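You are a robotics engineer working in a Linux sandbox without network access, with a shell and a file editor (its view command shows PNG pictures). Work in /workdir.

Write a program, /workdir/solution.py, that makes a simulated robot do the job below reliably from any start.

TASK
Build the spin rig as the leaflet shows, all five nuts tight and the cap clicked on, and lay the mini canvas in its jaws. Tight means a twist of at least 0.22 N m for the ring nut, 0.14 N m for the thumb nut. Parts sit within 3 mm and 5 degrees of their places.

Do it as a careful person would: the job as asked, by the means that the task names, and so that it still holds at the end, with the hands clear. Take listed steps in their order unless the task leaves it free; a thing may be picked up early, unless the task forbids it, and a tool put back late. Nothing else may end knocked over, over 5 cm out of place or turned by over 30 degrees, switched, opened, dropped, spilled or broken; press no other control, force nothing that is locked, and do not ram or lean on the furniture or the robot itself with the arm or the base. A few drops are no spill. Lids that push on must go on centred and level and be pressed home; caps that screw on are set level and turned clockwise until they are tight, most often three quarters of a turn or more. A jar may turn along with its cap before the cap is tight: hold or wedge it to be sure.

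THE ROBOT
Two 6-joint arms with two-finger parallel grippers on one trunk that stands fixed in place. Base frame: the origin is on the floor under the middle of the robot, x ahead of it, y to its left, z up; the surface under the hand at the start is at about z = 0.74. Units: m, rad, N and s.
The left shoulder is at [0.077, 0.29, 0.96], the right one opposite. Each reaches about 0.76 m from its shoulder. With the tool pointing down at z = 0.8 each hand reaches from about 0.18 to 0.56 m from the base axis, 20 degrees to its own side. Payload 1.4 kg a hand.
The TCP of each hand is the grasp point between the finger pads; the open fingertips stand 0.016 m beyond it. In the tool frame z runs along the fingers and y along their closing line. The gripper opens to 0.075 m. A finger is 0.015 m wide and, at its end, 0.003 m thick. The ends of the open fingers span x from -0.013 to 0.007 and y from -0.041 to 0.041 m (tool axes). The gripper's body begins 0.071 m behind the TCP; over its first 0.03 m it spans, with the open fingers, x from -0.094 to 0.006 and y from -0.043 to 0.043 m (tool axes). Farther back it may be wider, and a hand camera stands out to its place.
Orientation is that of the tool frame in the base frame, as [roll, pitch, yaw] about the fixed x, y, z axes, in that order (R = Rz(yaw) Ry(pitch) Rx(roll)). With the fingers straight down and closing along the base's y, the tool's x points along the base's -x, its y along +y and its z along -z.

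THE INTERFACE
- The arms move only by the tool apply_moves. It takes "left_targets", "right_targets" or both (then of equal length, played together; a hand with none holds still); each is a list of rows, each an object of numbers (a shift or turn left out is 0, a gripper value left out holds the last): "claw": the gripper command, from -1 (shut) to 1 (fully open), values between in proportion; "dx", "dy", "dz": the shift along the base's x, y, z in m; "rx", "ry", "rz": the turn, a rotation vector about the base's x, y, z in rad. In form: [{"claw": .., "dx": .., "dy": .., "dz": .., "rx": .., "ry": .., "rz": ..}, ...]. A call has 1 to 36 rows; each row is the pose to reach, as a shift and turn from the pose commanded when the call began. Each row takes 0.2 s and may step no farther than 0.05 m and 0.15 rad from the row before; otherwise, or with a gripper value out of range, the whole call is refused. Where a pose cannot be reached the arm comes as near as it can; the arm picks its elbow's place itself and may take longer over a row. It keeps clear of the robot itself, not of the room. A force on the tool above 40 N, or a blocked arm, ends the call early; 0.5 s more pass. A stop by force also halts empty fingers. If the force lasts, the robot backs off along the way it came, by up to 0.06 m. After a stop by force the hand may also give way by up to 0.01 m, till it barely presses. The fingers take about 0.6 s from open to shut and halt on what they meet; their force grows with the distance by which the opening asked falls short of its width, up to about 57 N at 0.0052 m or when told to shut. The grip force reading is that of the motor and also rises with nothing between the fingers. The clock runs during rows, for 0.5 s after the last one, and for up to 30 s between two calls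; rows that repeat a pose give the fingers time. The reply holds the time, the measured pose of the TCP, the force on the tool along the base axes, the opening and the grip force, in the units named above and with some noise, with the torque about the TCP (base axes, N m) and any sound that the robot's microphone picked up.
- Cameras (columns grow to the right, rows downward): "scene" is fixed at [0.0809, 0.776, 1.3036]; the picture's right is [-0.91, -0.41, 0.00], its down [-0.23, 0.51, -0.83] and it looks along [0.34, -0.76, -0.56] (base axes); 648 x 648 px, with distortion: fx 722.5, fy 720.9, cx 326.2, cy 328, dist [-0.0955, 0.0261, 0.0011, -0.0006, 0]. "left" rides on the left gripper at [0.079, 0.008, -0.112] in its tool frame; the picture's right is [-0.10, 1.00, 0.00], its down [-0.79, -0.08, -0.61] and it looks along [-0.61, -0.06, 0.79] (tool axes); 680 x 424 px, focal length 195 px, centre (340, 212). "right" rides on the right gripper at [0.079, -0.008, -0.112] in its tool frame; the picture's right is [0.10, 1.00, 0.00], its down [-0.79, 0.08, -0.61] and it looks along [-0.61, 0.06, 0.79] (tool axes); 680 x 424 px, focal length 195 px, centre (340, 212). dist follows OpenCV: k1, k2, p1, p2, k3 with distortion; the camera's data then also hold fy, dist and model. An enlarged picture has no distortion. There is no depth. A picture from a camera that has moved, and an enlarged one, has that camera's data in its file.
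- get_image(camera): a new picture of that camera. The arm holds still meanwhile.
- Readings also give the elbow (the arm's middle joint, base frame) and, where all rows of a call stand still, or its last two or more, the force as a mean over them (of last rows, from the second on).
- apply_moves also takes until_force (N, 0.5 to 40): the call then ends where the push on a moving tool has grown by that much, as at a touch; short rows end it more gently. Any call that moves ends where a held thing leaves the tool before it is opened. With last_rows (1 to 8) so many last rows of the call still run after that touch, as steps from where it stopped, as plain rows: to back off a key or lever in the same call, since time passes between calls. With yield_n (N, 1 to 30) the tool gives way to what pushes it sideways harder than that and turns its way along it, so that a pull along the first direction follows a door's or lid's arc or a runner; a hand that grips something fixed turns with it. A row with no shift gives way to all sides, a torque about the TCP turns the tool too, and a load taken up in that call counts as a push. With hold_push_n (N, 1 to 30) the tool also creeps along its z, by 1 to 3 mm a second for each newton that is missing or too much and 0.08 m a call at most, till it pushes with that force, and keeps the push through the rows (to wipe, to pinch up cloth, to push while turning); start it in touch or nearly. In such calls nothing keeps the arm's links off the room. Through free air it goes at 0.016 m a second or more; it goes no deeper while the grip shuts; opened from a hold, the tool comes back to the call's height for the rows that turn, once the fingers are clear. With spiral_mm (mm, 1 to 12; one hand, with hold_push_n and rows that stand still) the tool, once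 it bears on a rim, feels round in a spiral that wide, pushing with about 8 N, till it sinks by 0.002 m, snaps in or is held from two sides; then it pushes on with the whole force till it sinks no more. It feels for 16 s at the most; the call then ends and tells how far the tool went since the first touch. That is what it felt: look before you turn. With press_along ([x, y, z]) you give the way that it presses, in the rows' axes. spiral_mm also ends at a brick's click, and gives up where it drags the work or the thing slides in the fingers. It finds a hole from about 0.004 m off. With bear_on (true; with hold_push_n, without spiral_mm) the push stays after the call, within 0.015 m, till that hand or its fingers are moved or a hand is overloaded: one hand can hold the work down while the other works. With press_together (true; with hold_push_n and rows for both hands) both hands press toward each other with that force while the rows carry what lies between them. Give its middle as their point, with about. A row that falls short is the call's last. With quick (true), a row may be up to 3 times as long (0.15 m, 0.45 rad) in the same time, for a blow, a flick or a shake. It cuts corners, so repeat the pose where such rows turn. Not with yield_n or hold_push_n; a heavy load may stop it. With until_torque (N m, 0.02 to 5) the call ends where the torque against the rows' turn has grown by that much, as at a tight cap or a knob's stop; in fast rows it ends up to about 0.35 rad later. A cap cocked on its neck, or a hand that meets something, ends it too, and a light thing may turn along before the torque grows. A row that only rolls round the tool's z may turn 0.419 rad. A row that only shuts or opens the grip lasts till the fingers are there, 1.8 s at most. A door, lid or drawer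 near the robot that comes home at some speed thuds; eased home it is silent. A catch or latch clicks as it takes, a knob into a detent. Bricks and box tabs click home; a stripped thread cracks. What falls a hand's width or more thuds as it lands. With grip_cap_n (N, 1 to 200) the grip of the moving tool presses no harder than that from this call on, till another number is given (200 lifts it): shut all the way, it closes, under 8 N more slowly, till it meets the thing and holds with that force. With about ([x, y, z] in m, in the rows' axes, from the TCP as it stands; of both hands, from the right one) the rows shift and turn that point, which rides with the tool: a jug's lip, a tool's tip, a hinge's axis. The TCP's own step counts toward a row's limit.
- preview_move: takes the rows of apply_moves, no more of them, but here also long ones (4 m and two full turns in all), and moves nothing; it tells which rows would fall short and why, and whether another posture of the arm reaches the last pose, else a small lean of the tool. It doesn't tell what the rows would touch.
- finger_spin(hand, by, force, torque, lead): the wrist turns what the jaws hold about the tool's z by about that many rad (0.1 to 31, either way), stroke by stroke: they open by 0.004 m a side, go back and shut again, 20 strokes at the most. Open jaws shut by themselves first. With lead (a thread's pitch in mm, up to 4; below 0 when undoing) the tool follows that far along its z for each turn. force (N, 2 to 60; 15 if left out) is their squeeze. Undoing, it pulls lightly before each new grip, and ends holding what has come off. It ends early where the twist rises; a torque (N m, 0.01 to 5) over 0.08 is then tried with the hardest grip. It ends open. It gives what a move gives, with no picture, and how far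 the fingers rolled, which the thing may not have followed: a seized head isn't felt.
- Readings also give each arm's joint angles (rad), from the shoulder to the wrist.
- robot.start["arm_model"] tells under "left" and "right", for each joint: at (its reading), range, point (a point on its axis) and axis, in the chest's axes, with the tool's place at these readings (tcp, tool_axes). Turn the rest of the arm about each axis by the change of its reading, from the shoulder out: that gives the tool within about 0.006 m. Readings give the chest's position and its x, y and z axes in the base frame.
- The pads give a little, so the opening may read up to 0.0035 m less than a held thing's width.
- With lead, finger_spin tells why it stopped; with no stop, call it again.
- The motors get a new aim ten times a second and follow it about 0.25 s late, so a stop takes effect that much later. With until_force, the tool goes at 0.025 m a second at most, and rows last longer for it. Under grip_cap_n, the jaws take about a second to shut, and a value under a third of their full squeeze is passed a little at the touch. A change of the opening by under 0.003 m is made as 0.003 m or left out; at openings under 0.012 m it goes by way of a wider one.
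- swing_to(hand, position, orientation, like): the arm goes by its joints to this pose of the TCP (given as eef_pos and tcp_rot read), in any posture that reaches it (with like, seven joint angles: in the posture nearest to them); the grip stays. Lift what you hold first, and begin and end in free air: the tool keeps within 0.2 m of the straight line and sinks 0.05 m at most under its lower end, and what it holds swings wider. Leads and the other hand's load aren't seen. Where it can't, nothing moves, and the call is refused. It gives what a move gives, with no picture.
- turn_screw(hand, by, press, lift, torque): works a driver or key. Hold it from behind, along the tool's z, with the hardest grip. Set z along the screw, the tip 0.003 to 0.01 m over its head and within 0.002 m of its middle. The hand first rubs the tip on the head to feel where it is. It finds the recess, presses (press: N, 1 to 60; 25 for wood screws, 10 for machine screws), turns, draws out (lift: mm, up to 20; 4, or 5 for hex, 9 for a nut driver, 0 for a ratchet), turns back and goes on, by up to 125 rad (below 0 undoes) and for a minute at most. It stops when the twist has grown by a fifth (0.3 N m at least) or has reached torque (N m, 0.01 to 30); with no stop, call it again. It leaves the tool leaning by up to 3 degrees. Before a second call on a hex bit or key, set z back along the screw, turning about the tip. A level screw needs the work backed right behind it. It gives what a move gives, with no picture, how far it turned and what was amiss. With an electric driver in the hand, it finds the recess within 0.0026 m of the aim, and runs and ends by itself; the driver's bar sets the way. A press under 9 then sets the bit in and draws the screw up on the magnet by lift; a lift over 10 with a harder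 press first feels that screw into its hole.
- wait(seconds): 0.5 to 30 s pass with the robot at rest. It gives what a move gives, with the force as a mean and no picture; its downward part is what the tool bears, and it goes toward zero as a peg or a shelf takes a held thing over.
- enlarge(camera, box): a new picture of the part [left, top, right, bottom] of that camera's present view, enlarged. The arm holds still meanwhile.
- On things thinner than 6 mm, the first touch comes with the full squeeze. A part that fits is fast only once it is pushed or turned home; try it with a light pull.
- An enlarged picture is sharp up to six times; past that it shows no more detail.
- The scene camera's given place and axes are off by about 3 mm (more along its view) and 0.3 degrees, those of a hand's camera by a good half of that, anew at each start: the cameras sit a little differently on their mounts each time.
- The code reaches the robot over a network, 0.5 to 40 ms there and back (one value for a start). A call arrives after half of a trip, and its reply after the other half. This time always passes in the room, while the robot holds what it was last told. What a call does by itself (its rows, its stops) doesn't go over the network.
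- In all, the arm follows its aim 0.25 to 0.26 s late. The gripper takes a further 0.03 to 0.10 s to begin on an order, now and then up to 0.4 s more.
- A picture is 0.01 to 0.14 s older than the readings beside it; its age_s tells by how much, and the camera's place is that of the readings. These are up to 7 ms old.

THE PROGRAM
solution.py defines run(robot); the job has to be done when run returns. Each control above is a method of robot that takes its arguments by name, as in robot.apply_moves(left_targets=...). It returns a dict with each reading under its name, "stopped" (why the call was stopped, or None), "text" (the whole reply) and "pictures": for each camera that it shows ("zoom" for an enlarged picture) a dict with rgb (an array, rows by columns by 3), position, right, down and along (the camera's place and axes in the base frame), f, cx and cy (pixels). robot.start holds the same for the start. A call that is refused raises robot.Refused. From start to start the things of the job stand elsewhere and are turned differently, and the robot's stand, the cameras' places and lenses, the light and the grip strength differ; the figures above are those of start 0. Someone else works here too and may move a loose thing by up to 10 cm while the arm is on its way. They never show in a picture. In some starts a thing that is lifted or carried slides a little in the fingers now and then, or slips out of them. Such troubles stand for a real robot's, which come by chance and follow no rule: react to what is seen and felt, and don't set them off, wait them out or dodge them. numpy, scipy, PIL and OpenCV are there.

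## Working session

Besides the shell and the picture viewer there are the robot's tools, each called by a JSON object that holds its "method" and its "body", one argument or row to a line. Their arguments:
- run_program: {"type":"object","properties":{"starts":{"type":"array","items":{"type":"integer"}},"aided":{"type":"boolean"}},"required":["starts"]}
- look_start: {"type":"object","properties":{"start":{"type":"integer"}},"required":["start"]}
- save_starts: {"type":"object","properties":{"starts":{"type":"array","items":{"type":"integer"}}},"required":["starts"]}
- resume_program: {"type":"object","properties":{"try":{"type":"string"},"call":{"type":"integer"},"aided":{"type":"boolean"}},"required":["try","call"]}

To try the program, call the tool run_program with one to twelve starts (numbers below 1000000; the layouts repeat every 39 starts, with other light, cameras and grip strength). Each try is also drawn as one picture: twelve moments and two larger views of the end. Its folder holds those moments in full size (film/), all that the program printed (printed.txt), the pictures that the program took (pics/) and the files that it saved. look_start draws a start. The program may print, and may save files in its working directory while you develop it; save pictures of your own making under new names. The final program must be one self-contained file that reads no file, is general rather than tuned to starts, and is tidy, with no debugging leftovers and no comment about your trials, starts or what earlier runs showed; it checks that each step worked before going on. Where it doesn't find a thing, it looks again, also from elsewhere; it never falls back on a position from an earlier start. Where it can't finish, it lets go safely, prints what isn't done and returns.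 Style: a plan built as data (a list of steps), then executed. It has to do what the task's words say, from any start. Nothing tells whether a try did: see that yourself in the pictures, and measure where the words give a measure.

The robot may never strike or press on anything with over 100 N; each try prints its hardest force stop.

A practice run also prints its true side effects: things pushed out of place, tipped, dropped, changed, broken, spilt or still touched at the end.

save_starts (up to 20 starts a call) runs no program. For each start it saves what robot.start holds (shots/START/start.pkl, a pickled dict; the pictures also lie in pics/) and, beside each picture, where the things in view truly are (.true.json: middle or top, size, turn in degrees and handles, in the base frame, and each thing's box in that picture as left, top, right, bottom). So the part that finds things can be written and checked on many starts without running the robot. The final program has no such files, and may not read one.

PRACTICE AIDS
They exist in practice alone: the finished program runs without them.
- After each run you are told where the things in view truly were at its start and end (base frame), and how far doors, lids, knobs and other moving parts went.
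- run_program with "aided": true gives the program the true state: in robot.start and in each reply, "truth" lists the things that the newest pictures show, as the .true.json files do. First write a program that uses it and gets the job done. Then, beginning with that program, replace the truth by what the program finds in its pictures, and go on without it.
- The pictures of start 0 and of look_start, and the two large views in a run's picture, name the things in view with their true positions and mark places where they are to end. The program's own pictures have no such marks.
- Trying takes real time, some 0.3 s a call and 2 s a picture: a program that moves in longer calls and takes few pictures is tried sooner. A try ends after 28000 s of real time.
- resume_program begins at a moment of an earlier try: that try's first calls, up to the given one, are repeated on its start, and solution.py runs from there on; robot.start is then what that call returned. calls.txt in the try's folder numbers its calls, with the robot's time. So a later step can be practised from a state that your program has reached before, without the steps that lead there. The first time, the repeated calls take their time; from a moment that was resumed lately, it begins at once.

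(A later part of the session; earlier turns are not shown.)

```bash
cd /workdir && cat src/a_head.py src/b_shape.py src/c_view.py src/d_robot.py
```

```text
"""Builds the spin rig of the leaflet with two arms and lays the mini canvas in its jaws."""
import itertools
from collections import namedtuple
from contextlib import contextmanager, suppress
from functools import cached_property, lru_cache

import cv2
import numpy as np
from scipy.linalg import block_diag
from scipy.optimize import linear_sum_assignment
from scipy.spatial import ConvexHull
from scipy.spatial.transform import Rotation

MM = 1e-3
DEG = np.pi / 180
TABLE_Z = 0.74
UP = np.array([0.0, 0.0, 1.0])


class Trouble(Exception):
    """Something did not work; the step may be tried again."""


class NoRoom(Trouble):
    """No way was found that keeps the usual distance from everything."""


class Dropped(Trouble):
    """A thing has slipped out of the fingers."""


# ---------------------------------------------------------------- rigid motions

def turn(vector):
    return cv2.Rodrigues(np.asarray(vector, float))[0]


def turn_vector(matrix):
    return Rotation.from_matrix(matrix).as_rotvec()


def pose(position=(0, 0, 0), rotation=None):
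    out = np.eye(4)
    out[:3, 3] = position
    if rotation is not None:
        out[:3, :3] = rotation
    return out


def upright(x, y, z=TABLE_Z, yaw=0.0):
    return pose((x, y, z), turn((0, 0, yaw)))


def inverse(frame):
    return pose(-frame[:3, :3].T @ frame[:3, 3], frame[:3, :3].T)


def carry(frame, points):
    return np.asarray(points, float) @ frame[:3, :3].T + frame[:3, 3]


def nudged(frame, step):
    """The frame shifted by step[:3] and turned about its own origin by step[3:], in its parent's axes."""
    return pose(frame[:3, 3] + step[:3], turn(step[3:6]) @ frame[:3, :3])


def shifted(frame, shift):
    return pose(frame[:3, 3] + shift, frame[:3, :3])


def gap(goal, frame):
    """The step that nudges frame onto goal."""
    return np.r_[goal[:3, 3] - frame[:3, 3], turn_vector(goal[:3, :3] @ frame[:3, :3].T)]


def length(vector):
    return float(np.linalg.norm(vector))


def unit(vector):
    return np.asarray(vector, float) / max(length(vector), 1e-12)


def wrap(angle, period=2 * np.pi):
    return (angle + period / 2) % period - period / 2


def yaw_of(frame):
    return float(np.arctan2(frame[1, 0] - frame[0, 1], frame[0, 0] + frame[1, 1]))


def angle_between(a, b):
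    return float(np.arctan2(length(np.cross(a, b)), np.dot(a, b)))


def doubts(sideways, height, tilt, yaw):
    """Standard deviations of a pose, given in mm and degrees."""
    return np.array([sideways * MM, sideways * MM, height * MM, tilt * DEG, tilt * DEG, yaw * DEG])
# ---------------------------------------------------------------- shapes

class Shape:
    """A rigid thing as convex solids, which hide and collide, and the edges it shows. Sizes are given in mm."""

    def __init__(self):
        self.drums, self.hulls, self.corners = [], [], []
        self.circles, self.lines, self.sides = [], [], []

    def circle(self, radius, z, x=0.0, y=0.0):
        self.circles.append(np.array([x, y, z, radius]) * MM)
        return self

    def drum(self, radius, z0, z1, x=0.0, y=0.0, rims='both', sides=True):
        drum = np.array([x, y, radius, z0, z1]) * MM
        self.drums.append(drum)
        if sides:
            self.sides.append(drum)
        for z in {'both': (z0, z1), 'top': (z1,), 'foot': (z0,), 'none': ()}[rims]:
            self.circle(radius, z, x, y)
        return self

    def line(self, a, b):
        self.lines.append(np.array([a, b], float) * MM)
        return self

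    def hull(self, corners):
        corners = np.array(corners, float) * MM
        self.hulls.append(np.unique(np.round(ConvexHull(corners).equations, 7), axis=0))
        self.corners.append(corners)
        return self

    def prism(self, outline, y0, y1):
        """A convex outline of (x, z) corners drawn out along y."""
        for (xa, za), (xb, zb) in zip(outline, outline[1:] + outline[:1]):
            self.line((xa, y0, za), (xa, y1, za))
            for y in (y0, y1):
                self.line((xa, y, za), (xb, y, zb))
        return self.hull([(x, y, z) for x, z in outline for y in (y0, y1)])

    def block(self, x0, x1, y0, y1, z0, z1):
        """A box whose edges are not looked for."""
        return self.hull(list(itertools.product((x0, x1), (y0, y1), (z0, z1))))

    def box(self, x0, x1, y0, y1, z0, z1):
        return self.prism([(x0, z0), (x1, z0), (x1, z1), (x0, z1)], y0, y1)

    def edges(self, eye, spacing):
        """Points on all edges that an eye at this place may see, with their directions."""
        points, ways = [], []
        for x, y, z, radius in self.circles:
            count = int(np.clip(2 * np.pi * radius / spacing, 10, 120))
            a = (np.arange(count) + 0.5) * 2 * np.pi / count
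            points.append(np.c_[x + radius * np.cos(a), y + radius * np.sin(a), np.full(count, z)])
            ways.append(np.c_[-np.sin(a), np.cos(a), np.zeros(count)])
        lines = list(self.lines)
        for x, y, radius, z0, z1 in self.sides:
            away = np.hypot(eye[0] - x, eye[1] - y)
            if away > radius * 1.05:
                for side in (-1, 1):
                    a = np.arctan2(eye[1] - y, eye[0] - x) + side * np.arccos(radius / away)
                    lines.append(np.array([[x + radius * np.cos(a), y + radius * np.sin(a), z] for z in (z0, z1)]))
        for a, b in lines:
            count = int(np.clip(length(b - a) / spacing, 1, 50))
            points.append(a + np.outer((np.arange(count) + 0.5) / count, b - a))
            ways.append(np.tile(unit(b - a), (count, 1)))
        return np.vstack(points), np.vstack(ways)

    def hides(self, eye, points, margin):
        """Which points lie behind the solids, grown by margin, as seen from eye."""
        rays = points - eye
        rays[np.abs(rays) < 1e-9] = 1e-9
        hidden = np.zeros(len(points), bool)
        for x, y, radius, z0, z1 in self.drums:
            ex, ey = eye[0] - x, eye[1] - y
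            a = rays[:, 0] ** 2 + rays[:, 1] ** 2
            b = ex * rays[:, 0] + ey * rays[:, 1]
            root = b * b - a * (ex * ex + ey * ey - (radius + margin) ** 2)
            half = np.sqrt(np.maximum(root, 0))
            ta, tb = (z0 - margin - eye[2]) / rays[:, 2], (z1 + margin - eye[2]) / rays[:, 2]
            enter = np.maximum(np.maximum((-b - half) / a, np.minimum(ta, tb)), 0)
            leave = np.minimum(np.minimum((-b + half) / a, np.maximum(ta, tb)), 1)
            hidden |= (root > 0) & (enter < leave)
        for planes in self.hulls:
            speed = rays @ planes[:, :3].T
            speed[np.abs(speed) < 1e-12] = 1e-12
            t = (margin - planes[:, 3] - planes[:, :3] @ eye) / speed
            enter = np.maximum(np.where(speed < 0, t, 0).max(axis=1), 0)
            leave = np.minimum(np.where(speed > 0, t, 1).min(axis=1), 1)
            hidden |= enter < leave
        return hidden

    def distance(self, points):
        """How far points lie outside the solids, at the least."""
        out = np.full(len(points), np.inf)
        for x, y, radius, z0, z1 in self.drums:
            across = np.hypot(points[:, 0] - x, points[:, 1] - y) - radius
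            along = np.maximum(z0 - points[:, 2], points[:, 2] - z1)
            outside = np.hypot(np.maximum(across, 0), np.maximum(along, 0))
            out = np.minimum(out, outside + np.minimum(np.maximum(across, along), 0))
        for planes in self.hulls:
            out = np.minimum(out, (points @ planes[:, :3].T + planes[:, 3]).max(axis=1))
        return out

    @lru_cache(None)
    def skin(self, spacing):
        """Points all over the solids, about this far apart."""
        points = []
        for x, y, radius, z0, z1 in self.drums:
            heights = np.linspace(z0, z1, int((z1 - z0) / spacing) + 2)
            rings = [(radius, z) for z in heights] + [(r, z) for r in np.arange(0, radius, spacing) for z in (z0, z1)]
            for r, z in rings:
                a = np.linspace(0, 2 * np.pi, max(int(2 * np.pi * r / spacing), 8), endpoint=False)
                points.append(np.c_[x + r * np.cos(a), y + r * np.sin(a), np.full(len(a), z)])
        for corners in self.corners:
            points.insert(0, corners)
            for triangle in corners[ConvexHull(corners).simplices]:
                n = int(np.ptp(triangle, axis=0).max() / spacing) + 1
                points.append(np.array([(i, j, n - i - j) for i in range(n + 1) for j in range(n + 1 - i)]) @ triangle / n)
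        points = np.vstack(points)
        _, first = np.unique(np.round(points / (0.6 * spacing)), axis=0, return_index=True)
        return np.vstack(self.corners + [points[first]])

    @cached_property
    def ball(self):
        """Middle and radius of a ball round the shape."""
        points = np.vstack(self.corners + [[(x + r * np.cos(a), y + r * np.sin(a), z) for a in np.arange(8) * np.pi / 4
                                            for z in (z0, z1)] for x, y, r, z0, z1 in self.drums])
        middle = (points.min(axis=0) + points.max(axis=0)) / 2
        return middle, np.linalg.norm(points - middle, axis=1).max()
# ---------------------------------------------------------------- pictures and edge fitting

class View:
    """A picture with its pinhole camera."""

    def __init__(self, rgb, focal, centre):
        self.rgb, self.focal, self.centre = np.ascontiguousarray(rgb[:, :, :3]), float(focal), np.array(centre, float)
        self.height, self.width = self.rgb.shape[:2]
        self.tone = cv2.GaussianBlur(np.sqrt(self.rgb.astype(np.float32) + 12) * 16, (0, 0), 0.7)

    @classmethod
    def of(cls, picture):
        return cls(picture['rgb'], picture['f'], (picture['cx'] - 0.5, picture['cy'] - 0.5))

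    @cached_property
    def halved(self):
        even = self.rgb[:self.height // 2 * 2, :self.width // 2 * 2]
        return View(cv2.resize(even, None, fx=0.5, fy=0.5, interpolation=cv2.INTER_AREA), self.focal / 2,
                    (self.centre - 0.5) / 2)

    def level(self, halvings):
        return self.halved.level(halvings - 1) if halvings > 0 else self

    def project(self, points):
        return points[..., :2] / np.maximum(points[..., 2:], 1e-3) * self.focal + self.centre

    def rays(self, pixels):
        flat = (np.asarray(pixels, float) - self.centre) / self.focal
        return np.concatenate([flat, np.ones(flat.shape[:-1] + (1,))], axis=-1)

    def holds(self, pixels, border=2):
        return ((pixels[..., 0] > border) & (pixels[..., 0] < self.width - 1 - border)
                & (pixels[..., 1] > border) & (pixels[..., 1] < self.height - 1 - border))

    def steps_across(self, pixels, normals, reach):
        """How sharply the colour changes along each normal, at whole pixels from -reach to reach."""
        offsets = np.arange(-reach - 1, reach + 2)
        tangents = normals[:, ::-1] * (1, -1)
        line = pixels[:, None] + offsets[None, :, None] * normals[:, None]
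        profile = sum(sample(self.tone, line + k * tangents[:, None]) for k in (-1.5, 0, 1.5)) / 3
        return np.linalg.norm(profile[:, 2:] - profile[:, :-2], axis=2) / 2

    def edginess(self, pixels, normals):
        """From 0 to 1, how clearly there is an edge at each of these rows of pixels."""
        contrast = np.linalg.norm(sample(self.tone, pixels + normals) - sample(self.tone, pixels - normals), axis=2)
        return contrast / (contrast + 20)


def sample(image, pixels):
    return cv2.remap(image, pixels.astype(np.float32), None, cv2.INTER_LINEAR, borderMode=cv2.BORDER_REPLICATE)


Term = namedtuple('Term', 'view shape frame blockers')
Term.__doc__ = 'A shape at a pose before the camera of a view; blockers are (shape, pose, margin) of what may hide it.'
Fit = namedtuple('Fit', 'steps information pull support counts')
EDGE_FLOOR = 2.0


def may_cover(a, frame_a, b, frame_b):
    """Whether two shapes before a camera may cover one another."""
    def cone(shape, frame):
        middle = carry(frame, shape.ball[0])
        return unit(middle), np.arcsin(shape.ball[1] / length(middle)) if length(middle) > shape.ball[1] else np.pi
    (way_a, half_a), (way_b, half_b) = cone(a, frame_a), cone(b, frame_b)
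    return way_a @ way_b > np.cos(min(half_a + half_b, np.pi)) - 1e-9


def unhidden(seen, blockers):
    """Which points before the camera no blocker hides."""
    keep = np.ones(len(seen), bool)
    for shape, frame, margin in blockers:
        back = inverse(frame)
        keep &= ~shape.hides(back[:3, 3], carry(back, seen), margin)
    return keep


def visible_edges(term, spacing=5.0):
    """The edge points of a term that are in sight: their places before the camera, pixels and normals."""
    view, shape, frame, blockers = term
    eye = inverse(frame)[:3, 3]
    points, ways = shape.edges(eye, spacing * max(frame[2, 3], 0.05) / view.focal)
    seen, ways = carry(frame, points), ways @ frame[:3, :3].T
    pixels = view.project(seen)
    along = view.project(seen + ways * 0.1 * MM) - pixels
    size = np.linalg.norm(along, axis=1)
    keep = (seen[:, 2] > 0.03) & view.holds(pixels, 3) & (size * seen[:, 2] > 0.025 * MM * view.focal)
    keep[keep] = unhidden(seen[keep], [(shape, frame, -0.15 * MM)] + blockers)
    return seen[keep], pixels[keep], (along[keep] / size[keep, None])[:, ::-1] * (1, -1)


def edge_slopes(view, seen, normals, origin):
    """How far edge points move across their edges, in pixels, when their shape is nudged."""
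    across = normals * view.focal / seen[:, 2:]
    by_shift = np.c_[across, -(across * seen[:, :2]).sum(axis=1) / seen[:, 2]]
    return np.c_[by_shift, np.cross(seen - origin, by_shift)]


def nearest_edges(view, pixels, normals, reach):
    """For each point the offset of the likeliest edge along its normal, and a weight for it."""
    steps = view.steps_across(pixels, normals, reach + 1)
    middle = steps[:, 1:-1]
    peak = (middle >= steps[:, :-2]) & (middle > steps[:, 2:]) & (middle > EDGE_FLOOR)
    offsets = np.arange(-reach, reach + 1)
    merit = peak * middle / (middle + 12) * np.exp(-0.5 * (offsets / (0.7 * reach)) ** 2)
    best = merit.argmax(axis=1)
    rows = np.arange(len(best))
    before, at, after = steps[rows, best], steps[rows, best + 1], steps[rows, best + 2]
    fine = 0.5 * (before - after) / np.minimum(before - 2 * at + after, -1e-6)
    return offsets[best] + np.clip(fine, -0.5, 0.5), (merit[rows, best] > 0) * at / (at + 6)


def fit_edges(terms, cov, rounds, start=None):
    """Nudges the terms till they lie on the edges in their pictures.

    cov tells how far, and how much together, they are expected to be off. rounds lists how often the picture
    is halved and how many of its pixels far an edge is sought.
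    """
    count = len(terms)
    steps = np.zeros((count, 6)) if start is None else np.array(start, float).reshape(count, 6)
    information, pull = np.zeros((count, 6, 6)), np.zeros((count, 6))
    support, counts = np.zeros(count), np.zeros(count, int)
    for halvings, reach in rounds:
        frames, found = [nudged(term.frame, step) for term, step in zip(terms, steps)], []
        for i, term in enumerate(terms):
            view = term.view.level(halvings)
            others = [(other.shape, frames[j], -0.15 * MM) for j, other in enumerate(terms) if j != i
                      and other.view is term.view and may_cover(term.shape, frames[i], other.shape, frames[j])]
            seen, pixels, normals = visible_edges(Term(view, term.shape, frames[i], term.blockers + others),
                                                  3.0 if halvings else 4.0)
            counts[i], support[i], information[i], pull[i] = len(seen), 0, 0, 0
            if len(seen):
                offsets, weights = nearest_edges(view, pixels, normals, reach)
                support[i] = np.mean((weights > 0.3) * (np.abs(offsets) < 1.3))
                slopes = edge_slopes(view, seen, normals, frames[i][:3, 3])
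                found.append((i, slopes, offsets + slopes @ steps[i], weights * min(1.0, np.sqrt(40 / len(seen)))))
        for scale in np.array([1.0, 0.6, 0.4, 0.3]) * max(reach, 3):
            for i, slopes, goal, weights in found:
                trusted = slopes.T * weights / (1 + ((goal - slopes @ steps[i]) / scale) ** 2) ** 2
                information[i], pull[i] = trusted @ slopes, trusted @ goal
            steps = np.linalg.solve(np.eye(6 * count) + cov @ block_diag(*information), cov @ pull.ravel()).reshape(-1, 6)
    return Fit(steps, information, pull, support, counts)


def search_edges(term, cov, rng, draws=700):
    """Draws nudges of one term as cov expects them and narrows down on the one that meets the most edges."""
    best, spread = np.zeros(6), 1.3
    values, vectors = np.linalg.eigh(cov)
    root, place = vectors * np.sqrt(np.maximum(values, 0)), np.zeros(6)
    for _ in range(4):
        frame = nudged(term.frame, best)
        seen, pixels, normals = visible_edges(term._replace(frame=frame))
        if len(seen) < 8:
            break
        stride = len(seen) // 120 + 1
        seen, normals = seen[::stride], normals[::stride]
        wander = spread * np.sqrt(np.mean(np.sum((edge_slopes(term.view, seen, normals, frame[:3, 3]) @ root) ** 2, axis=1)))
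        if wander < 1.0:
            break
        halvings = int(np.clip(np.log2(max(wander, 1) / 3), 0, np.log2(max(np.ptp(pixels, axis=0).max() / 24, 1))))
        view = term.view.level(min(halvings, 3))
        places = place + np.vstack([np.zeros(6), spread * rng.standard_normal((draws, 6))])
        moves = places @ root.T - best
        turned = np.einsum('kij,nj->kni', Rotation.from_rotvec(moves[:, 3:]).as_matrix(), seen - frame[:3, 3])
        spots = view.project(turned + frame[:3, 3] + moves[:, None, :3])
        merit = np.mean(view.edginess(spots, normals), axis=1) - 0.002 * np.sum(places[:, values > 1e-9] ** 2, axis=1)
        place = places[merit.argmax()]
        best, spread = root @ place, spread * 0.45
    return best


def search_all(terms, cov, stride, rng, draws):
    """Searches for one body after the other, each narrowing down the next. stride terms in a row show the same body."""
    start, counts = np.zeros(len(cov)), np.reshape([len(visible_edges(term)[0]) for term in terms], (-1, stride))
    for body in np.argsort(-counts.max(axis=1)):
        index = body * stride + counts[body].argmax()
        own, frames = slice(6 * index, 6 * index + 6), [nudged(term.frame, step) for term, step in zip(terms, start.reshape(-1, 6))]
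        others = [(terms[i].shape, frames[i], 0.0) for i in range(0, len(terms), stride) if i != body * stride
                  and may_cover(terms[i].shape, frames[i], terms[index].shape, frames[index])]
        term = terms[index]._replace(frame=frames[index], blockers=terms[index].blockers + others)
        if counts[body].max() >= 12:
            gain = cov[:, own] @ np.linalg.inv(cov[own, own] + np.diag(doubts(0.02, 0.02, 0.02, 0.02) ** 2))
            start = start + gain @ search_edges(term, cov[own, own], rng, draws)
            cov = cov - 0.93 * gain @ cov[own]
    return start
# ---------------------------------------------------------------- the robot's build

SHOULDERS = {'left': np.array([0.06, 0.3, 0.96]), 'right': np.array([0.06, -0.3, 0.96])}
SHOULDER_OUT, UPPER_ARM, FOREARM, WRIST, ELBOW_BEND = 0.02, 0.264, 0.25224, 0.074, 0.24013
TOOL_POINT = np.array([0.044, 0.0, 0.1663])
JOINT_LOW = np.array([-2.4, -1.536, 0.42, -1.536, -1.536, -2.059])
JOINT_HIGH = np.array([2.4, 2.059, 3.054, 1.536, 1.536, 2.059])
JOINT_AXES = (2, 1, 1, 1, 0, 2)
LINK_LOADS = ((1, 12.0, UPPER_ARM / 2), (2, 10.0, FOREARM / 2), (3, 6.0, 0.04), (5, 10.0, 0.06))
FULL_OPENING = 0.075
FINGERTIP = np.array([(-5, 0, 16), (5.5, 0, 16)]) * MM


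def link_frames(side, joints):
    """The frames of the six links and of the tool, for one posture or many."""
    joints = np.asarray(joints, float)
    angles = joints + (0, 0, -ELBOW_BEND, ELBOW_BEND, 0, 0)
    places = (SHOULDERS[side], (SHOULDER_OUT, 0, 0), (0, 0, UPPER_ARM), (0, 0, FOREARM), (0, 0, WRIST), (0, 0, 0))
    frame, frames = np.eye(4), []
    for i, (axis, place) in enumerate(zip(JOINT_AXES, places)):
        step = np.tile(pose(place), joints.shape[:-1] + (1, 1))
        a, b = (axis + 1) % 3, (axis + 2) % 3
        step[..., a, a] = step[..., b, b] = np.cos(angles[..., i])
        step[..., b, a] = np.sin(angles[..., i])
        step[..., a, b] = -step[..., b, a]
        frame = frame @ step
        frames.append(frame)
    return np.stack(frames + [frame @ pose(TOOL_POINT)], axis=-3)


def tool_frame(side, joints):
    return link_frames(side, joints)[..., 6, :, :]


def solve_joints(side, tool):
    """The joint angles for one tool pose or many; the elbow's is out of range where the arm is too short."""
    wrist = tool[..., :3, 3] - tool[..., :3, :3] @ TOOL_POINT - SHOULDERS[side]
    swing = np.arctan2(wrist[..., 1], wrist[..., 0])
    cos, sin = np.cos(swing)[..., None], np.sin(swing)[..., None]
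    outward, sideways = cos * tool[..., 0, :3] + sin * tool[..., 1, :3], cos * tool[..., 1, :3] - sin * tool[..., 0, :3]
    pitch = np.arctan2(outward[..., 2], tool[..., 2, 2]) % (2 * np.pi)
    out = np.hypot(wrist[..., 0], wrist[..., 1]) - SHOULDER_OUT - WRIST * np.sin(pitch)
    up = wrist[..., 2] - WRIST * np.cos(pitch)
    bend = np.arccos(np.clip((out ** 2 + up ** 2 - UPPER_ARM ** 2 - FOREARM ** 2) / (2 * UPPER_ARM * FOREARM), -1, 1))
    shoulder = np.arctan2(out, up) - np.arctan2(FOREARM * np.sin(bend), UPPER_ARM + FOREARM * np.cos(bend))
    return np.stack([swing, shoulder, bend + ELBOW_BEND, pitch - shoulder - bend - ELBOW_BEND,
                     -np.arcsin(np.clip(sideways[..., 2], -1, 1)), np.arctan2(sideways[..., 0], sideways[..., 1])], axis=-1)


def gravity_torques(frames):
    """Roughly what each joint bears, in N m."""
    torques = np.zeros(frames.shape[:-3] + (6,))
    for link, weight, along in LINK_LOADS:
        middle = frames[..., link, :3, 3] + along * frames[..., link, :3, 2]
        for joint in range(1, link + 1):
            moment = np.cross(middle - frames[..., joint, :3, 3], -weight * UP)
            torques[..., joint] += np.sum(moment * frames[..., joint, :3, JOINT_AXES[joint]], axis=-1)
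    return torques


def hand_pose(position, heading, tilt=0.0):
    """The tool with its camera looking toward heading, and its fingers leaning that way by tilt from straight down."""
    return pose(position, turn((0, 0, heading)) @ turn((0, np.pi - tilt, 0)))


def finger_shape(sign):
    """One finger in tool axes, its pad at y = 0."""
    levels = ((16, -5, 5.5, 3), (-11, -25, 6.5, 8.5), (-55, -60, 7.5, 27))
    shape = Shape()
    for pair in zip(levels, levels[1:]):
        shape.hull([(x, sign * y, z) for z, x0, x1, thick in pair for x in (x0, x1) for y in (0, thick)])
    for a, b in (((-4.8, 0, 16), (-34.8, 0, -24)), ((5.5, 0, 15.6), (-4.8, 0, 16)),
                 ((5.5, 2.8, 15.9), (5.5, 7.9, -10.8)), ((5.5, 7.9, -10.8), (5.5, 13.3, -21.5))):
        shape.line(np.multiply(a, (1, sign, 1)), np.multiply(b, (1, sign, 1)))
    return shape


FINGERS = {sign: finger_shape(sign) for sign in (-1, 1)}
FINGER_ROOTS = {sign: Shape().block(-95, 8, 0, sign * 28, -71, -55) for sign in (-1, 1)}
PALM = Shape().block(-92, 2, -50, 50, -95, -58).drum(31, -200, -95, -44).block(-100, -70, -16, 16, -132, -95)
CAMERA_STALK = Shape().block(-15, 70, -14, 14, -133, -113).block(68, 106, -22, 22, -142, -103)
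ARM_LINKS = {1: Shape().block(-38, 38, -42, 42, 20, 300),
             2: Shape().hull([(x, y, z) for z, x0 in ((-40, -95), (285, -38)) for x in (x0, 38) for y in (-42, 42)]),
             3: Shape().block(-82, 36, -36, 36, -35, 108)}
PLATFORM = Shape().block(-75, 167, -437, 437, 788, 855).drum(45, 855, 1500)
PEDESTALS = Shape().drum(68, 855, 1060, 60, 300).drum(68, 855, 1060, 60, -300)
```

```bash
cd /workdir && cat src/e_belief.py src/f_arm.py src/g_parts.py
```

```text
# ---------------------------------------------------------------- what is known of where things are

def moved_about(slopes, origin, point):
    """Slopes of a rigid motion about origin, restated about point."""
    return np.vstack([slopes[:3] + np.cross(slopes[3:].T, point - origin).T, slopes[3:]])


class Belief:
    """The joint uncertainty of all that is estimated: the errors of both arms and the poses of all bodies."""

    def __init__(self):
        self.cov = np.zeros((0, 0))
        self.members = []

    def enrol(self, member, sigma):
        member.slot = np.arange(len(self.cov), len(self.cov) + len(sigma))
        self.cov = block_diag(self.cov, np.diag(np.square(sigma)))
        self.members.append(member)

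    def fade(self, slot, keep, sigma):
        """Keeps this share of what is known of some numbers and adds fresh doubt."""
        self.cov[slot] *= keep
        self.cov[:, slot] *= keep
        self.cov[slot, slot] += np.square(sigma)

    def slopes(self, camera, body):
        """How the body's pose before the camera depends on all estimated numbers."""
        point, back = body.frame()[:3, 3], camera.frame()[:3, :3].T
        slopes = body.slopes(point) - camera.slopes(point)
        return np.vstack([back @ slopes[:3], back @ slopes[3:]])

    def absorb(self, slopes, cov, information, pull):
        """Takes in a measurement of quantities with these slopes and this expected scatter."""
        gain = np.linalg.solve((np.eye(len(cov)) + information @ cov).T, slopes @ self.cov).T
        change = gain @ pull
        self.cov -= gain @ information @ slopes @ self.cov
        self.cov = (self.cov + self.cov.T) / 2
        for member in self.members:
            member.correct(change[member.slot])


class Body:
    """Something with an uncertain pose on its parent: another body, an arm, or None for the room."""

    def __init__(self, belief, shape, parent, local, sigma):
        self.belief, self.shape, self.parent, self.local = belief, shape, parent, local
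        belief.enrol(self, sigma)

    def frame(self):
        return self.local if self.parent is None else self.parent.frame() @ self.local

    def put(self, parent, frame, sigma):
        """Starts afresh from this pose in the room, riding on parent."""
        self.parent, self.local = parent, frame if parent is None else inverse(parent.frame()) @ frame
        self.belief.fade(self.slot, 0, sigma)

    def doubt(self, sigma):
        self.belief.fade(self.slot, 1, sigma)

    def slopes(self, point):
        if self.parent is None:
            slopes, axes = np.zeros((6, len(self.belief.cov))), np.eye(3)
        else:
            slopes, axes = self.parent.slopes(point), self.parent.frame()[:3, :3]
        slopes[:, self.slot] += moved_about(block_diag(axes, axes), self.frame()[:3, 3], point)
        return slopes

    def correct(self, change):
        self.local = nudged(self.local, change)


class Gauge:
    """The share by which all things of one shape look farther off than they are, because their outline looks smaller."""

    def __init__(self, belief, shape):
        self.share = 0.0
        belief.enrol(self, [0.2 * MM / shape.ball[1]])

    def correct(self, change):
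        self.share += change[0]
# ---------------------------------------------------------------- one arm

OFFSET, SAG, PLAY, WOBBLE = (slice(6 * i, 6 * i + 6) for i in range(4))
FOOT_SHIFT, TOOL_SHIFT = slice(24, 27), slice(27, 30)
WOBBLE_SIGMA = np.array([1.5, 2.0, 2.0, 3.0, 3.0, 3.0]) * 1e-3
ARM_SIGMA = np.r_[0.015, 0.02, 0.025, 0.05, 0.05, 0.06, 0, 0.002, 0.004, 0.015, 0.015, 0, [0.0012] * 6,
                  WOBBLE_SIGMA, [2 * MM] * 3, [2 * MM] * 3]
HALF_PLAY = 0.002
LAG_TERMS = np.array([[0, 0, 5.8, 0], [-1.5, -0.3, 3.5, 2], [-2, 0, 5.5, 1.9], [0, -3, 10, 4], [0, -22, 6.7, 32], [0, 0, 10.5, 0]]) * 1e-3
LAG_SIGMA = np.array([[2, 0, 2, 0], [3, 0.4, 3, 0.4], [3, 0.7, 3, 0.6], [3, 8, 3, 8], [2, 10, 2, 10], [2, 0, 3, 0]]) * 1e-3
LAG_SCATTER = np.array([2.5, 4.5, 6.5, 5, 3, 3.5]) * 1e-3
STILL = 0.0012
STIFFNESS = np.array([80.0, 80.0, 80.0, 10.0, 10.0, 10.0])
ROW_SHIFT, ROW_TURN, MOST_ROWS = 0.047, 0.14, 36
ROW_KEYS = ('dx', 'dy', 'dz', 'rx', 'ry', 'rz')


class Friction:
    """Learns how far each motor trails its aim, by the way it runs and the load it bears."""

    def __init__(self):
        self.terms, self.cov = LAG_TERMS.copy(), np.array([np.diag(sigma ** 2) for sigma in LAG_SIGMA])

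    @staticmethod
    def causes(load, way):
        return np.stack(np.broadcast_arrays(1.0, load, way, way * np.abs(load)), axis=-1)

    def lag(self, load, way):
        return np.sum(self.causes(load, way) * self.terms, axis=-1)

    def learn(self, load, way, lag, moved):
        surprise = np.clip(lag - self.lag(load, way), -2.5 * LAG_SCATTER, 2.5 * LAG_SCATTER)
        for joint in np.flatnonzero(moved | (way * surprise > LAG_SCATTER)):
            causes, cov = self.causes(load, way)[joint], self.cov[joint] + np.diag([0.0005, 0, 0.0005, 0]) ** 2
            gain = cov @ causes / (causes @ cov @ causes + LAG_SCATTER[joint] ** 2)
            self.terms[joint] += gain * surprise[joint]
            self.cov[joint] = cov - np.outer(gain, causes @ cov)


class Arm:
    """Moves one arm, knows how its links stand against the readings, and makes up for friction and play."""

    def __init__(self, robot, side, belief):
        self.robot, self.side, self.belief = robot, side, belief
        self.errors = np.zeros(len(ARM_SIGMA))
        self.errors[PLAY] = HALF_PLAY * np.array([1, 0.3, 0.3, 1, 1, 1])
        self.friction = Friction()
        self.last_way = np.zeros(6)
        self.motors = self.motors_in(robot.start)
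        self.command, self.claw, self.partner = None, 1.0, None
        self.grasp, self.held, self.heard, self.caution = None, None, '', 1.0
        belief.enrol(self, ARM_SIGMA)
        self.fingers = {sign: Body(belief, FINGERS[sign], self, np.eye(4), np.zeros(6)) for sign in FINGERS}
        self.read(robot.start)
        picture = robot.start['pictures'][side]
        axes = Rotation.from_matrix(np.column_stack([picture['right'], picture['down'], picture['along']]))
        mount = inverse(tool_frame(side, self.motors)) @ pose(picture['position'], axes.as_matrix())
        self.camera = Body(belief, None, self, mount, doubts(2, 2, 0.2, 0.2))
        self.lens = View.of(picture)

    def motors_in(self, reply):
        rotation = Rotation.from_euler('xyz', reply[self.side + '_tcp_rot']).as_matrix()
        return solve_joints(self.side, pose(reply[self.side + '_eef_pos'], rotation))

    def read(self, reply):
        motors = self.motors_in(reply)
        travel = motors - self.motors
        self.take_stance(motors, np.clip(self.last_way + travel * (np.abs(travel) > 0.0006) / HALF_PLAY, -1, 1),
                         reply[self.side + '_opening'])
        self.force, self.torque = np.array(reply[self.side + '_ft_force']), np.array(reply[self.side + '_torque'])

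    def stance(self):
        return self.motors, self.last_way, self.opening

    def take_stance(self, motors, last_way, opening):
        """Notes where the motors stand; the farther they have gone, the less is known of the links' wobble."""
        keep = np.exp(-np.abs(motors - self.motors).max() / 0.8)
        self.errors[WOBBLE] *= keep
        self.belief.fade(self.slot[WOBBLE], keep, np.sqrt((1 - keep ** 2) * WOBBLE_SIGMA ** 2 + 0.0005 ** 2))
        self.motors, self.last_way, self.opening, self.known = motors, last_way, opening, None
        for sign, finger in self.fingers.items():
            finger.local = pose((0, sign * opening / 2, 0))

    def in_range(self, joints, margin=0.04):
        return np.clip(joints, JOINT_LOW + self.errors[OFFSET] + margin, JOINT_HIGH + self.errors[OFFSET] - margin)

    def load(self, joints):
        return gravity_torques(link_frames(self.side, joints))

    def twist(self, joints):
        """How far the links stand from the motors' angles, play aside."""
        return self.errors[OFFSET] + self.errors[WOBBLE] + self.errors[SAG] * self.load(joints)

    def joints(self):
        if self.known is None:
            joints = self.motors + self.twist(self.motors) - self.errors[PLAY] * self.last_way
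            self.known = joints, self.tool_at(joints)
        return self.known[0].copy()

    def frame(self):
        self.joints()
        return self.known[1]

    def tool_at(self, joints):
        return pose(self.errors[FOOT_SHIFT]) @ tool_frame(self.side, joints) @ pose(self.errors[TOOL_SHIFT])

    def joints_for(self, tool):
        return solve_joints(self.side, pose(-self.errors[FOOT_SHIFT]) @ tool @ pose(-self.errors[TOOL_SHIFT]))

    def leeway(self, joints):
        """How far the nearest motor is from the end of its range."""
        motors = joints - self.errors[OFFSET]
        return np.minimum(motors - JOINT_LOW, JOINT_HIGH - motors).min(axis=-1)

    def slopes(self, point):
        frames = link_frames(self.side, self.joints())
        axes = np.array([frames[i, :3, axis] for i, axis in enumerate(JOINT_AXES)])
        by_joint = np.vstack([np.cross(axes, point - frames[:6, :3, 3]).T, axes.T])
        slopes = np.zeros((6, len(self.belief.cov)))
        slopes[:, self.slot] = np.hstack([by_joint, by_joint * gravity_torques(frames), -by_joint * self.last_way, by_joint,
                                          np.eye(6, 3), np.vstack([frames[6, :3, :3], np.zeros((3, 3))])])
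        return slopes

    def correct(self, change):
        self.errors, self.known = self.errors + change, None

    def call(self, name, **arguments):
        """Any control of the robot that leaves this arm's commanded pose unknown."""
        self.command = None
        reply = getattr(self.robot, name)(**arguments)
        self.read(reply)
        self.heard += str(reply.get('heard', ''))
        return reply

    def anchor(self):
        """Makes the pose in which the arm stands its commanded pose."""
        aim = tool_frame(self.side, np.clip(self.motors + self.friction.lag(self.load(self.motors), 0), JOINT_LOW + 0.004, JOINT_HIGH - 0.004))
        self.call('swing_to', hand=self.side, position=aim[:3, 3].tolist(),
                  orientation=Rotation.from_matrix(aim[:3, :3]).as_euler('xyz').tolist())
        self.command = aim

    def send(self, aims, **options):
        """Commands these tool poses, one a row. Tells whether all rows ran."""
        aims = list(aims)
        while aims:
            steps = [gap(aim, self.command) for aim in aims[:MOST_ROWS]]
            steps = list(itertools.takewhile(lambda step: length(step[3:]) < 2.9, steps))
            rows = [dict(zip(ROW_KEYS, step.tolist()), claw=self.claw) for step in steps]
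            reply = self.call('apply_moves', **{self.side + '_targets': rows}, **options)
            if reply['stopped'] or 'out of reach' in reply['text']:
                self.partner.command = None
                return False
            self.command, aims = aims[len(rows) - 1], aims[len(rows):]
        return True

    def bend_for(self, force, point):
        """How far the motors must be aimed beyond their places to push with this force at a point."""
        frames = link_frames(self.side, self.joints())
        return np.array([np.cross(frames[i, :3, axis], point - frames[i, :3, 3]) @ force for i, axis in enumerate(JOINT_AXES)]) / STIFFNESS

    def follow(self, path, rest=2, free=True, bend=np.zeros(6), **options):
        """Takes the links through these joint angles, one a row. Tells whether all rows ran."""
        if self.command is None:
            self.anchor()
        lean = np.atleast_2d(bend)[-1]
        at, way, before, places, ways = self.joints(), np.sign(lean) * (np.abs(lean) > STILL), self.motors, [], []
        for joints in path:
            moving = np.abs(joints - at) > STILL
            way = np.where(moving, np.sign(joints - at), way)
            at = np.where(moving | (way * (joints - at) > 0), joints, at)
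            places.append(at)
            ways.append(way)
        places, ways, aims = np.array(places), np.array(ways), [solve_joints(self.side, self.command)]
        motors = places - self.twist(places) + self.errors[PLAY] * np.where(ways == 0, self.last_way, ways)
        for aim in np.clip(motors + bend + self.friction.lag(self.load(places), ways), JOINT_LOW + 0.004, JOINT_HIGH - 0.004):
            aims += list(self.rows_between(aims[-1], aim))
        done = self.send(tool_frame(self.side, np.array(aims[1:] + aims[-1:] * rest)), **options)
        if done and len(path) > 3:
            self.last_way = np.where(np.abs(path[-1] - path[-4]) > 0.02, way, self.last_way)
            self.known = None
        if done and free and rest:
            self.friction.learn(self.load(at), way, aims[-1] - self.motors, way * (self.motors - before) > 0.004)
        return done

    def rows_between(self, start, end):
        """Joint angles from start to end in as few rows as the robot takes."""
        for count in itertools.count(1):
            joints = np.linspace(start, end, count + 1)
            tools = tool_frame(self.side, joints)
            steps = [gap(b, a) for a, b in zip(tools, tools[1:])]
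            if all(length(step[:3]) < ROW_SHIFT and length(step[3:]) < ROW_TURN for step in steps):
                return joints[1:]

    def open_to(self, opening):
        self.claw = float(np.clip(2 * opening / FULL_OPENING - 1, -1, 1))
        self.work_fingers()

    def shut(self, force):
        self.claw = -1.0
        self.work_fingers(grip_cap_n=force)

    def work_fingers(self, **options):
        if self.command is None:
            self.anchor()
        self.send([self.command], **options)

    def picture(self, box=None):
        reply = self.robot.get_image(camera=self.side) if box is None else self.robot.enlarge(camera=self.side, box=box)
        return View.of(next(iter(reply['pictures'].values())))
# ---------------------------------------------------------------- the kit

def ring_shape(outer, inner, height):
    return Shape().drum(outer, 0, height).circle(inner, height).circle(inner, 0)


def hub_shape():
    shape = Shape().drum(29, 0, 8).drum(10.6, 8, 38, rims='foot').drum(9, 38, 39.5, rims='top', sides=False).circle(7.2, 39.5)
    for x in (-23, 23):
        shape.drum(2.5, 8, 13.4, x)
    return shape


def bar_shape(notch_on_top):
    shape = Shape().box(-128, -15.4, -15, 15, 0, 10).box(15.4, 128, -15, 15, 0, 10)
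    shape.box(-15.4, 15.4, -15, 15, *((0, 5) if notch_on_top else (5, 10))).circle(11.2, 5 if notch_on_top else 10)
    for sign in (-1, 1):
        shape.drum(3, 10, 26, sign * 113, rims='foot').circle(2, 27, sign * 113)
        shape.drum(2.5, 10, 14, sign * 92)
        if notch_on_top:
            shape.circle(3.1, 10, sign * 23)
    return shape


def jaw_shape():
    shape = Shape().box(-31.5, -10, -11, 11, 0, 28).box(-10, 31.5, -11, 11, 0, 5.5)
    return shape.prism([(-17, 28), (-10, 28), (-10, 40), (-13.5, 40), (-17, 36)], -11, 11).circle(2.9, 5.5, -0.7).circle(3.55, 5.5, 20.2)


RIBS = np.array([-79.5, -26.5, 26.5, 79.5])


def board_shape():
    shape = Shape().box(-107.5, 107.5, -29, 29, 0, 4)
    for x in RIBS:
        shape.box(x - 3, x + 3, -23, 23, 4, 12)
    return shape


def stand_shape():
    shape = Shape().prism([(0, 0), (3, 0), (153, 259), (150, 260)], -210, 210).block(3, 170, -210, 210, 0, 3)
    return shape.hull([(x, y, z) for x, z in ((3, 0), (170, 0), (150, 255)) for y in (-170, 170)])


def lying(shape, roll=0.0, pitch=0.0, above=0.0):
    """The pose of a shape that is turned by these degrees and rests so many mm above the table, its middle over the origin."""
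    rotation = turn((0, pitch * DEG, 0)) @ turn((roll * DEG, 0, 0))
    middle = rotation @ (0, 0, shape.ball[0][2])
    return pose((-middle[0], -middle[1], above * MM - (shape.skin(0.004) @ rotation[2]).min()), rotation)


class Kind:
    """A sort of thing. period is the turn after which it looks the same, 0 if it is round; usual and fallen tell how it may lie."""

    def __init__(self, name, count, shape, colour, period=0.0, usual=((0, 0, 0),), fallen=()):
        self.name, self.count, self.shape, self.colour, self.period = name, count, shape, colour, period
        self.large = shape.ball[1] > 0.07
        self.usual, self.fallen = ([lying(shape, *way) for way in ways] for ways in (usual, fallen))

    def on_rib(self, frame):
        return len(self.usual) > 1 and abs(carry(frame, self.shape.ball[0])[2] - TABLE_Z - 0.014) < 0.006

    def doubts_at(self, frame, sideways):
        """How well the pose of a thing is known that was found lying so."""
        if self.on_rib(frame):
            return doubts(sideways, 1.5, 6, 20)
        if abs(frame[2, 2]) < 0.99:
            return doubts(sideways, 0.5, 2, 10)
        return doubts(sideways, 0.15, 0.1, 3 if self.large else 7)


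HUB_SEAT = 46
ON_RIB = ((0, 0, 12), (0, 25, 4))
FLAT, ON_EDGE = (0, 0, 0), (90, 0, 0)
BASE = Kind('base', 1, Shape().drum(80, 0, 10).drum(18, 10, 29).circle(17, 30).drum(4, 30, 86)
            .drum(2.8, 86, 91, rims='top').circle(1.9, 92), 'dark')
WASHER = Kind('bearing washer', 2, ring_shape(16, 4.4, 5), 'grey', usual=ON_RIB, fallen=[FLAT])
CAGE = Kind('ball cage', 1, Shape().drum(16, 1, 5).circle(4.4, 5).circle(4.4, 1).drum(3, 0, 1, rims='none', sides=False), 'yellow', usual=ON_RIB, fallen=[FLAT])
BUSH = Kind('bush', 1, ring_shape(7, 4.15, 38), 'bronze', fallen=[ON_EDGE])
SLEEVE = Kind('splash sleeve', 1, ring_shape(23, 18.5, 34), 'grey', fallen=[ON_EDGE])
HUB = Kind('hub', 1, hub_shape(), 'dark', np.pi, fallen=[(121.5, 0, 0)])
LOWER_BAR = Kind('lower bar', 1, bar_shape(True), 'blue', np.pi, fallen=[ON_EDGE])
UPPER_BAR = Kind('upper bar', 1, bar_shape(False), 'yellow', np.pi, fallen=[ON_EDGE])
WIDE_WASHER = Kind('wide washer', 1, ring_shape(20, 11, 4), 'grey', usual=ON_RIB, fallen=[FLAT])
RING_NUT = Kind('ring nut', 1, ring_shape(17.5, 11.05, 12), 'red', fallen=[ON_EDGE])
CAP = Kind('cap', 1, Shape().drum(9, 0, 11), 'dark', fallen=[ON_EDGE])
JAW = Kind('jaw', 4, jaw_shape(), 'grey', 2 * np.pi, fallen=[ON_EDGE, (-90, 0, 0), (0, -90, 0)])
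THUMB_NUT = Kind('thumb nut', 4, ring_shape(9.3, 3.25, 11), 'yellow', fallen=[ON_EDGE])
CANVAS = Kind('canvas', 1, Shape().box(-75, 75, -75, 75, 0, 16), 'white', np.pi / 2, usual=[(0, 0, 47)], fallen=[FLAT])
BOARD = Kind('washer board', 1, board_shape(), 'any', np.pi)
STAND = Kind('leaflet stand', 1, stand_shape(), 'grey', 2 * np.pi)
RISER = Kind('drying block', 1, Shape().drum(50, 0, 60), 'any')
KIT = (CANVAS, BASE, LOWER_BAR, UPPER_BAR, HUB, JAW, SLEEVE, RING_NUT, WIDE_WASHER, CAGE, WASHER, BUSH, THUMB_NUT, CAP)
BARS = (LOWER_BAR, UPPER_BAR)
REVERSIBLE = (WASHER, CAGE, BUSH, SLEEVE, WIDE_WASHER, RING_NUT, THUMB_NUT)
FURNITURE = (STAND, BOARD, RISER)
```

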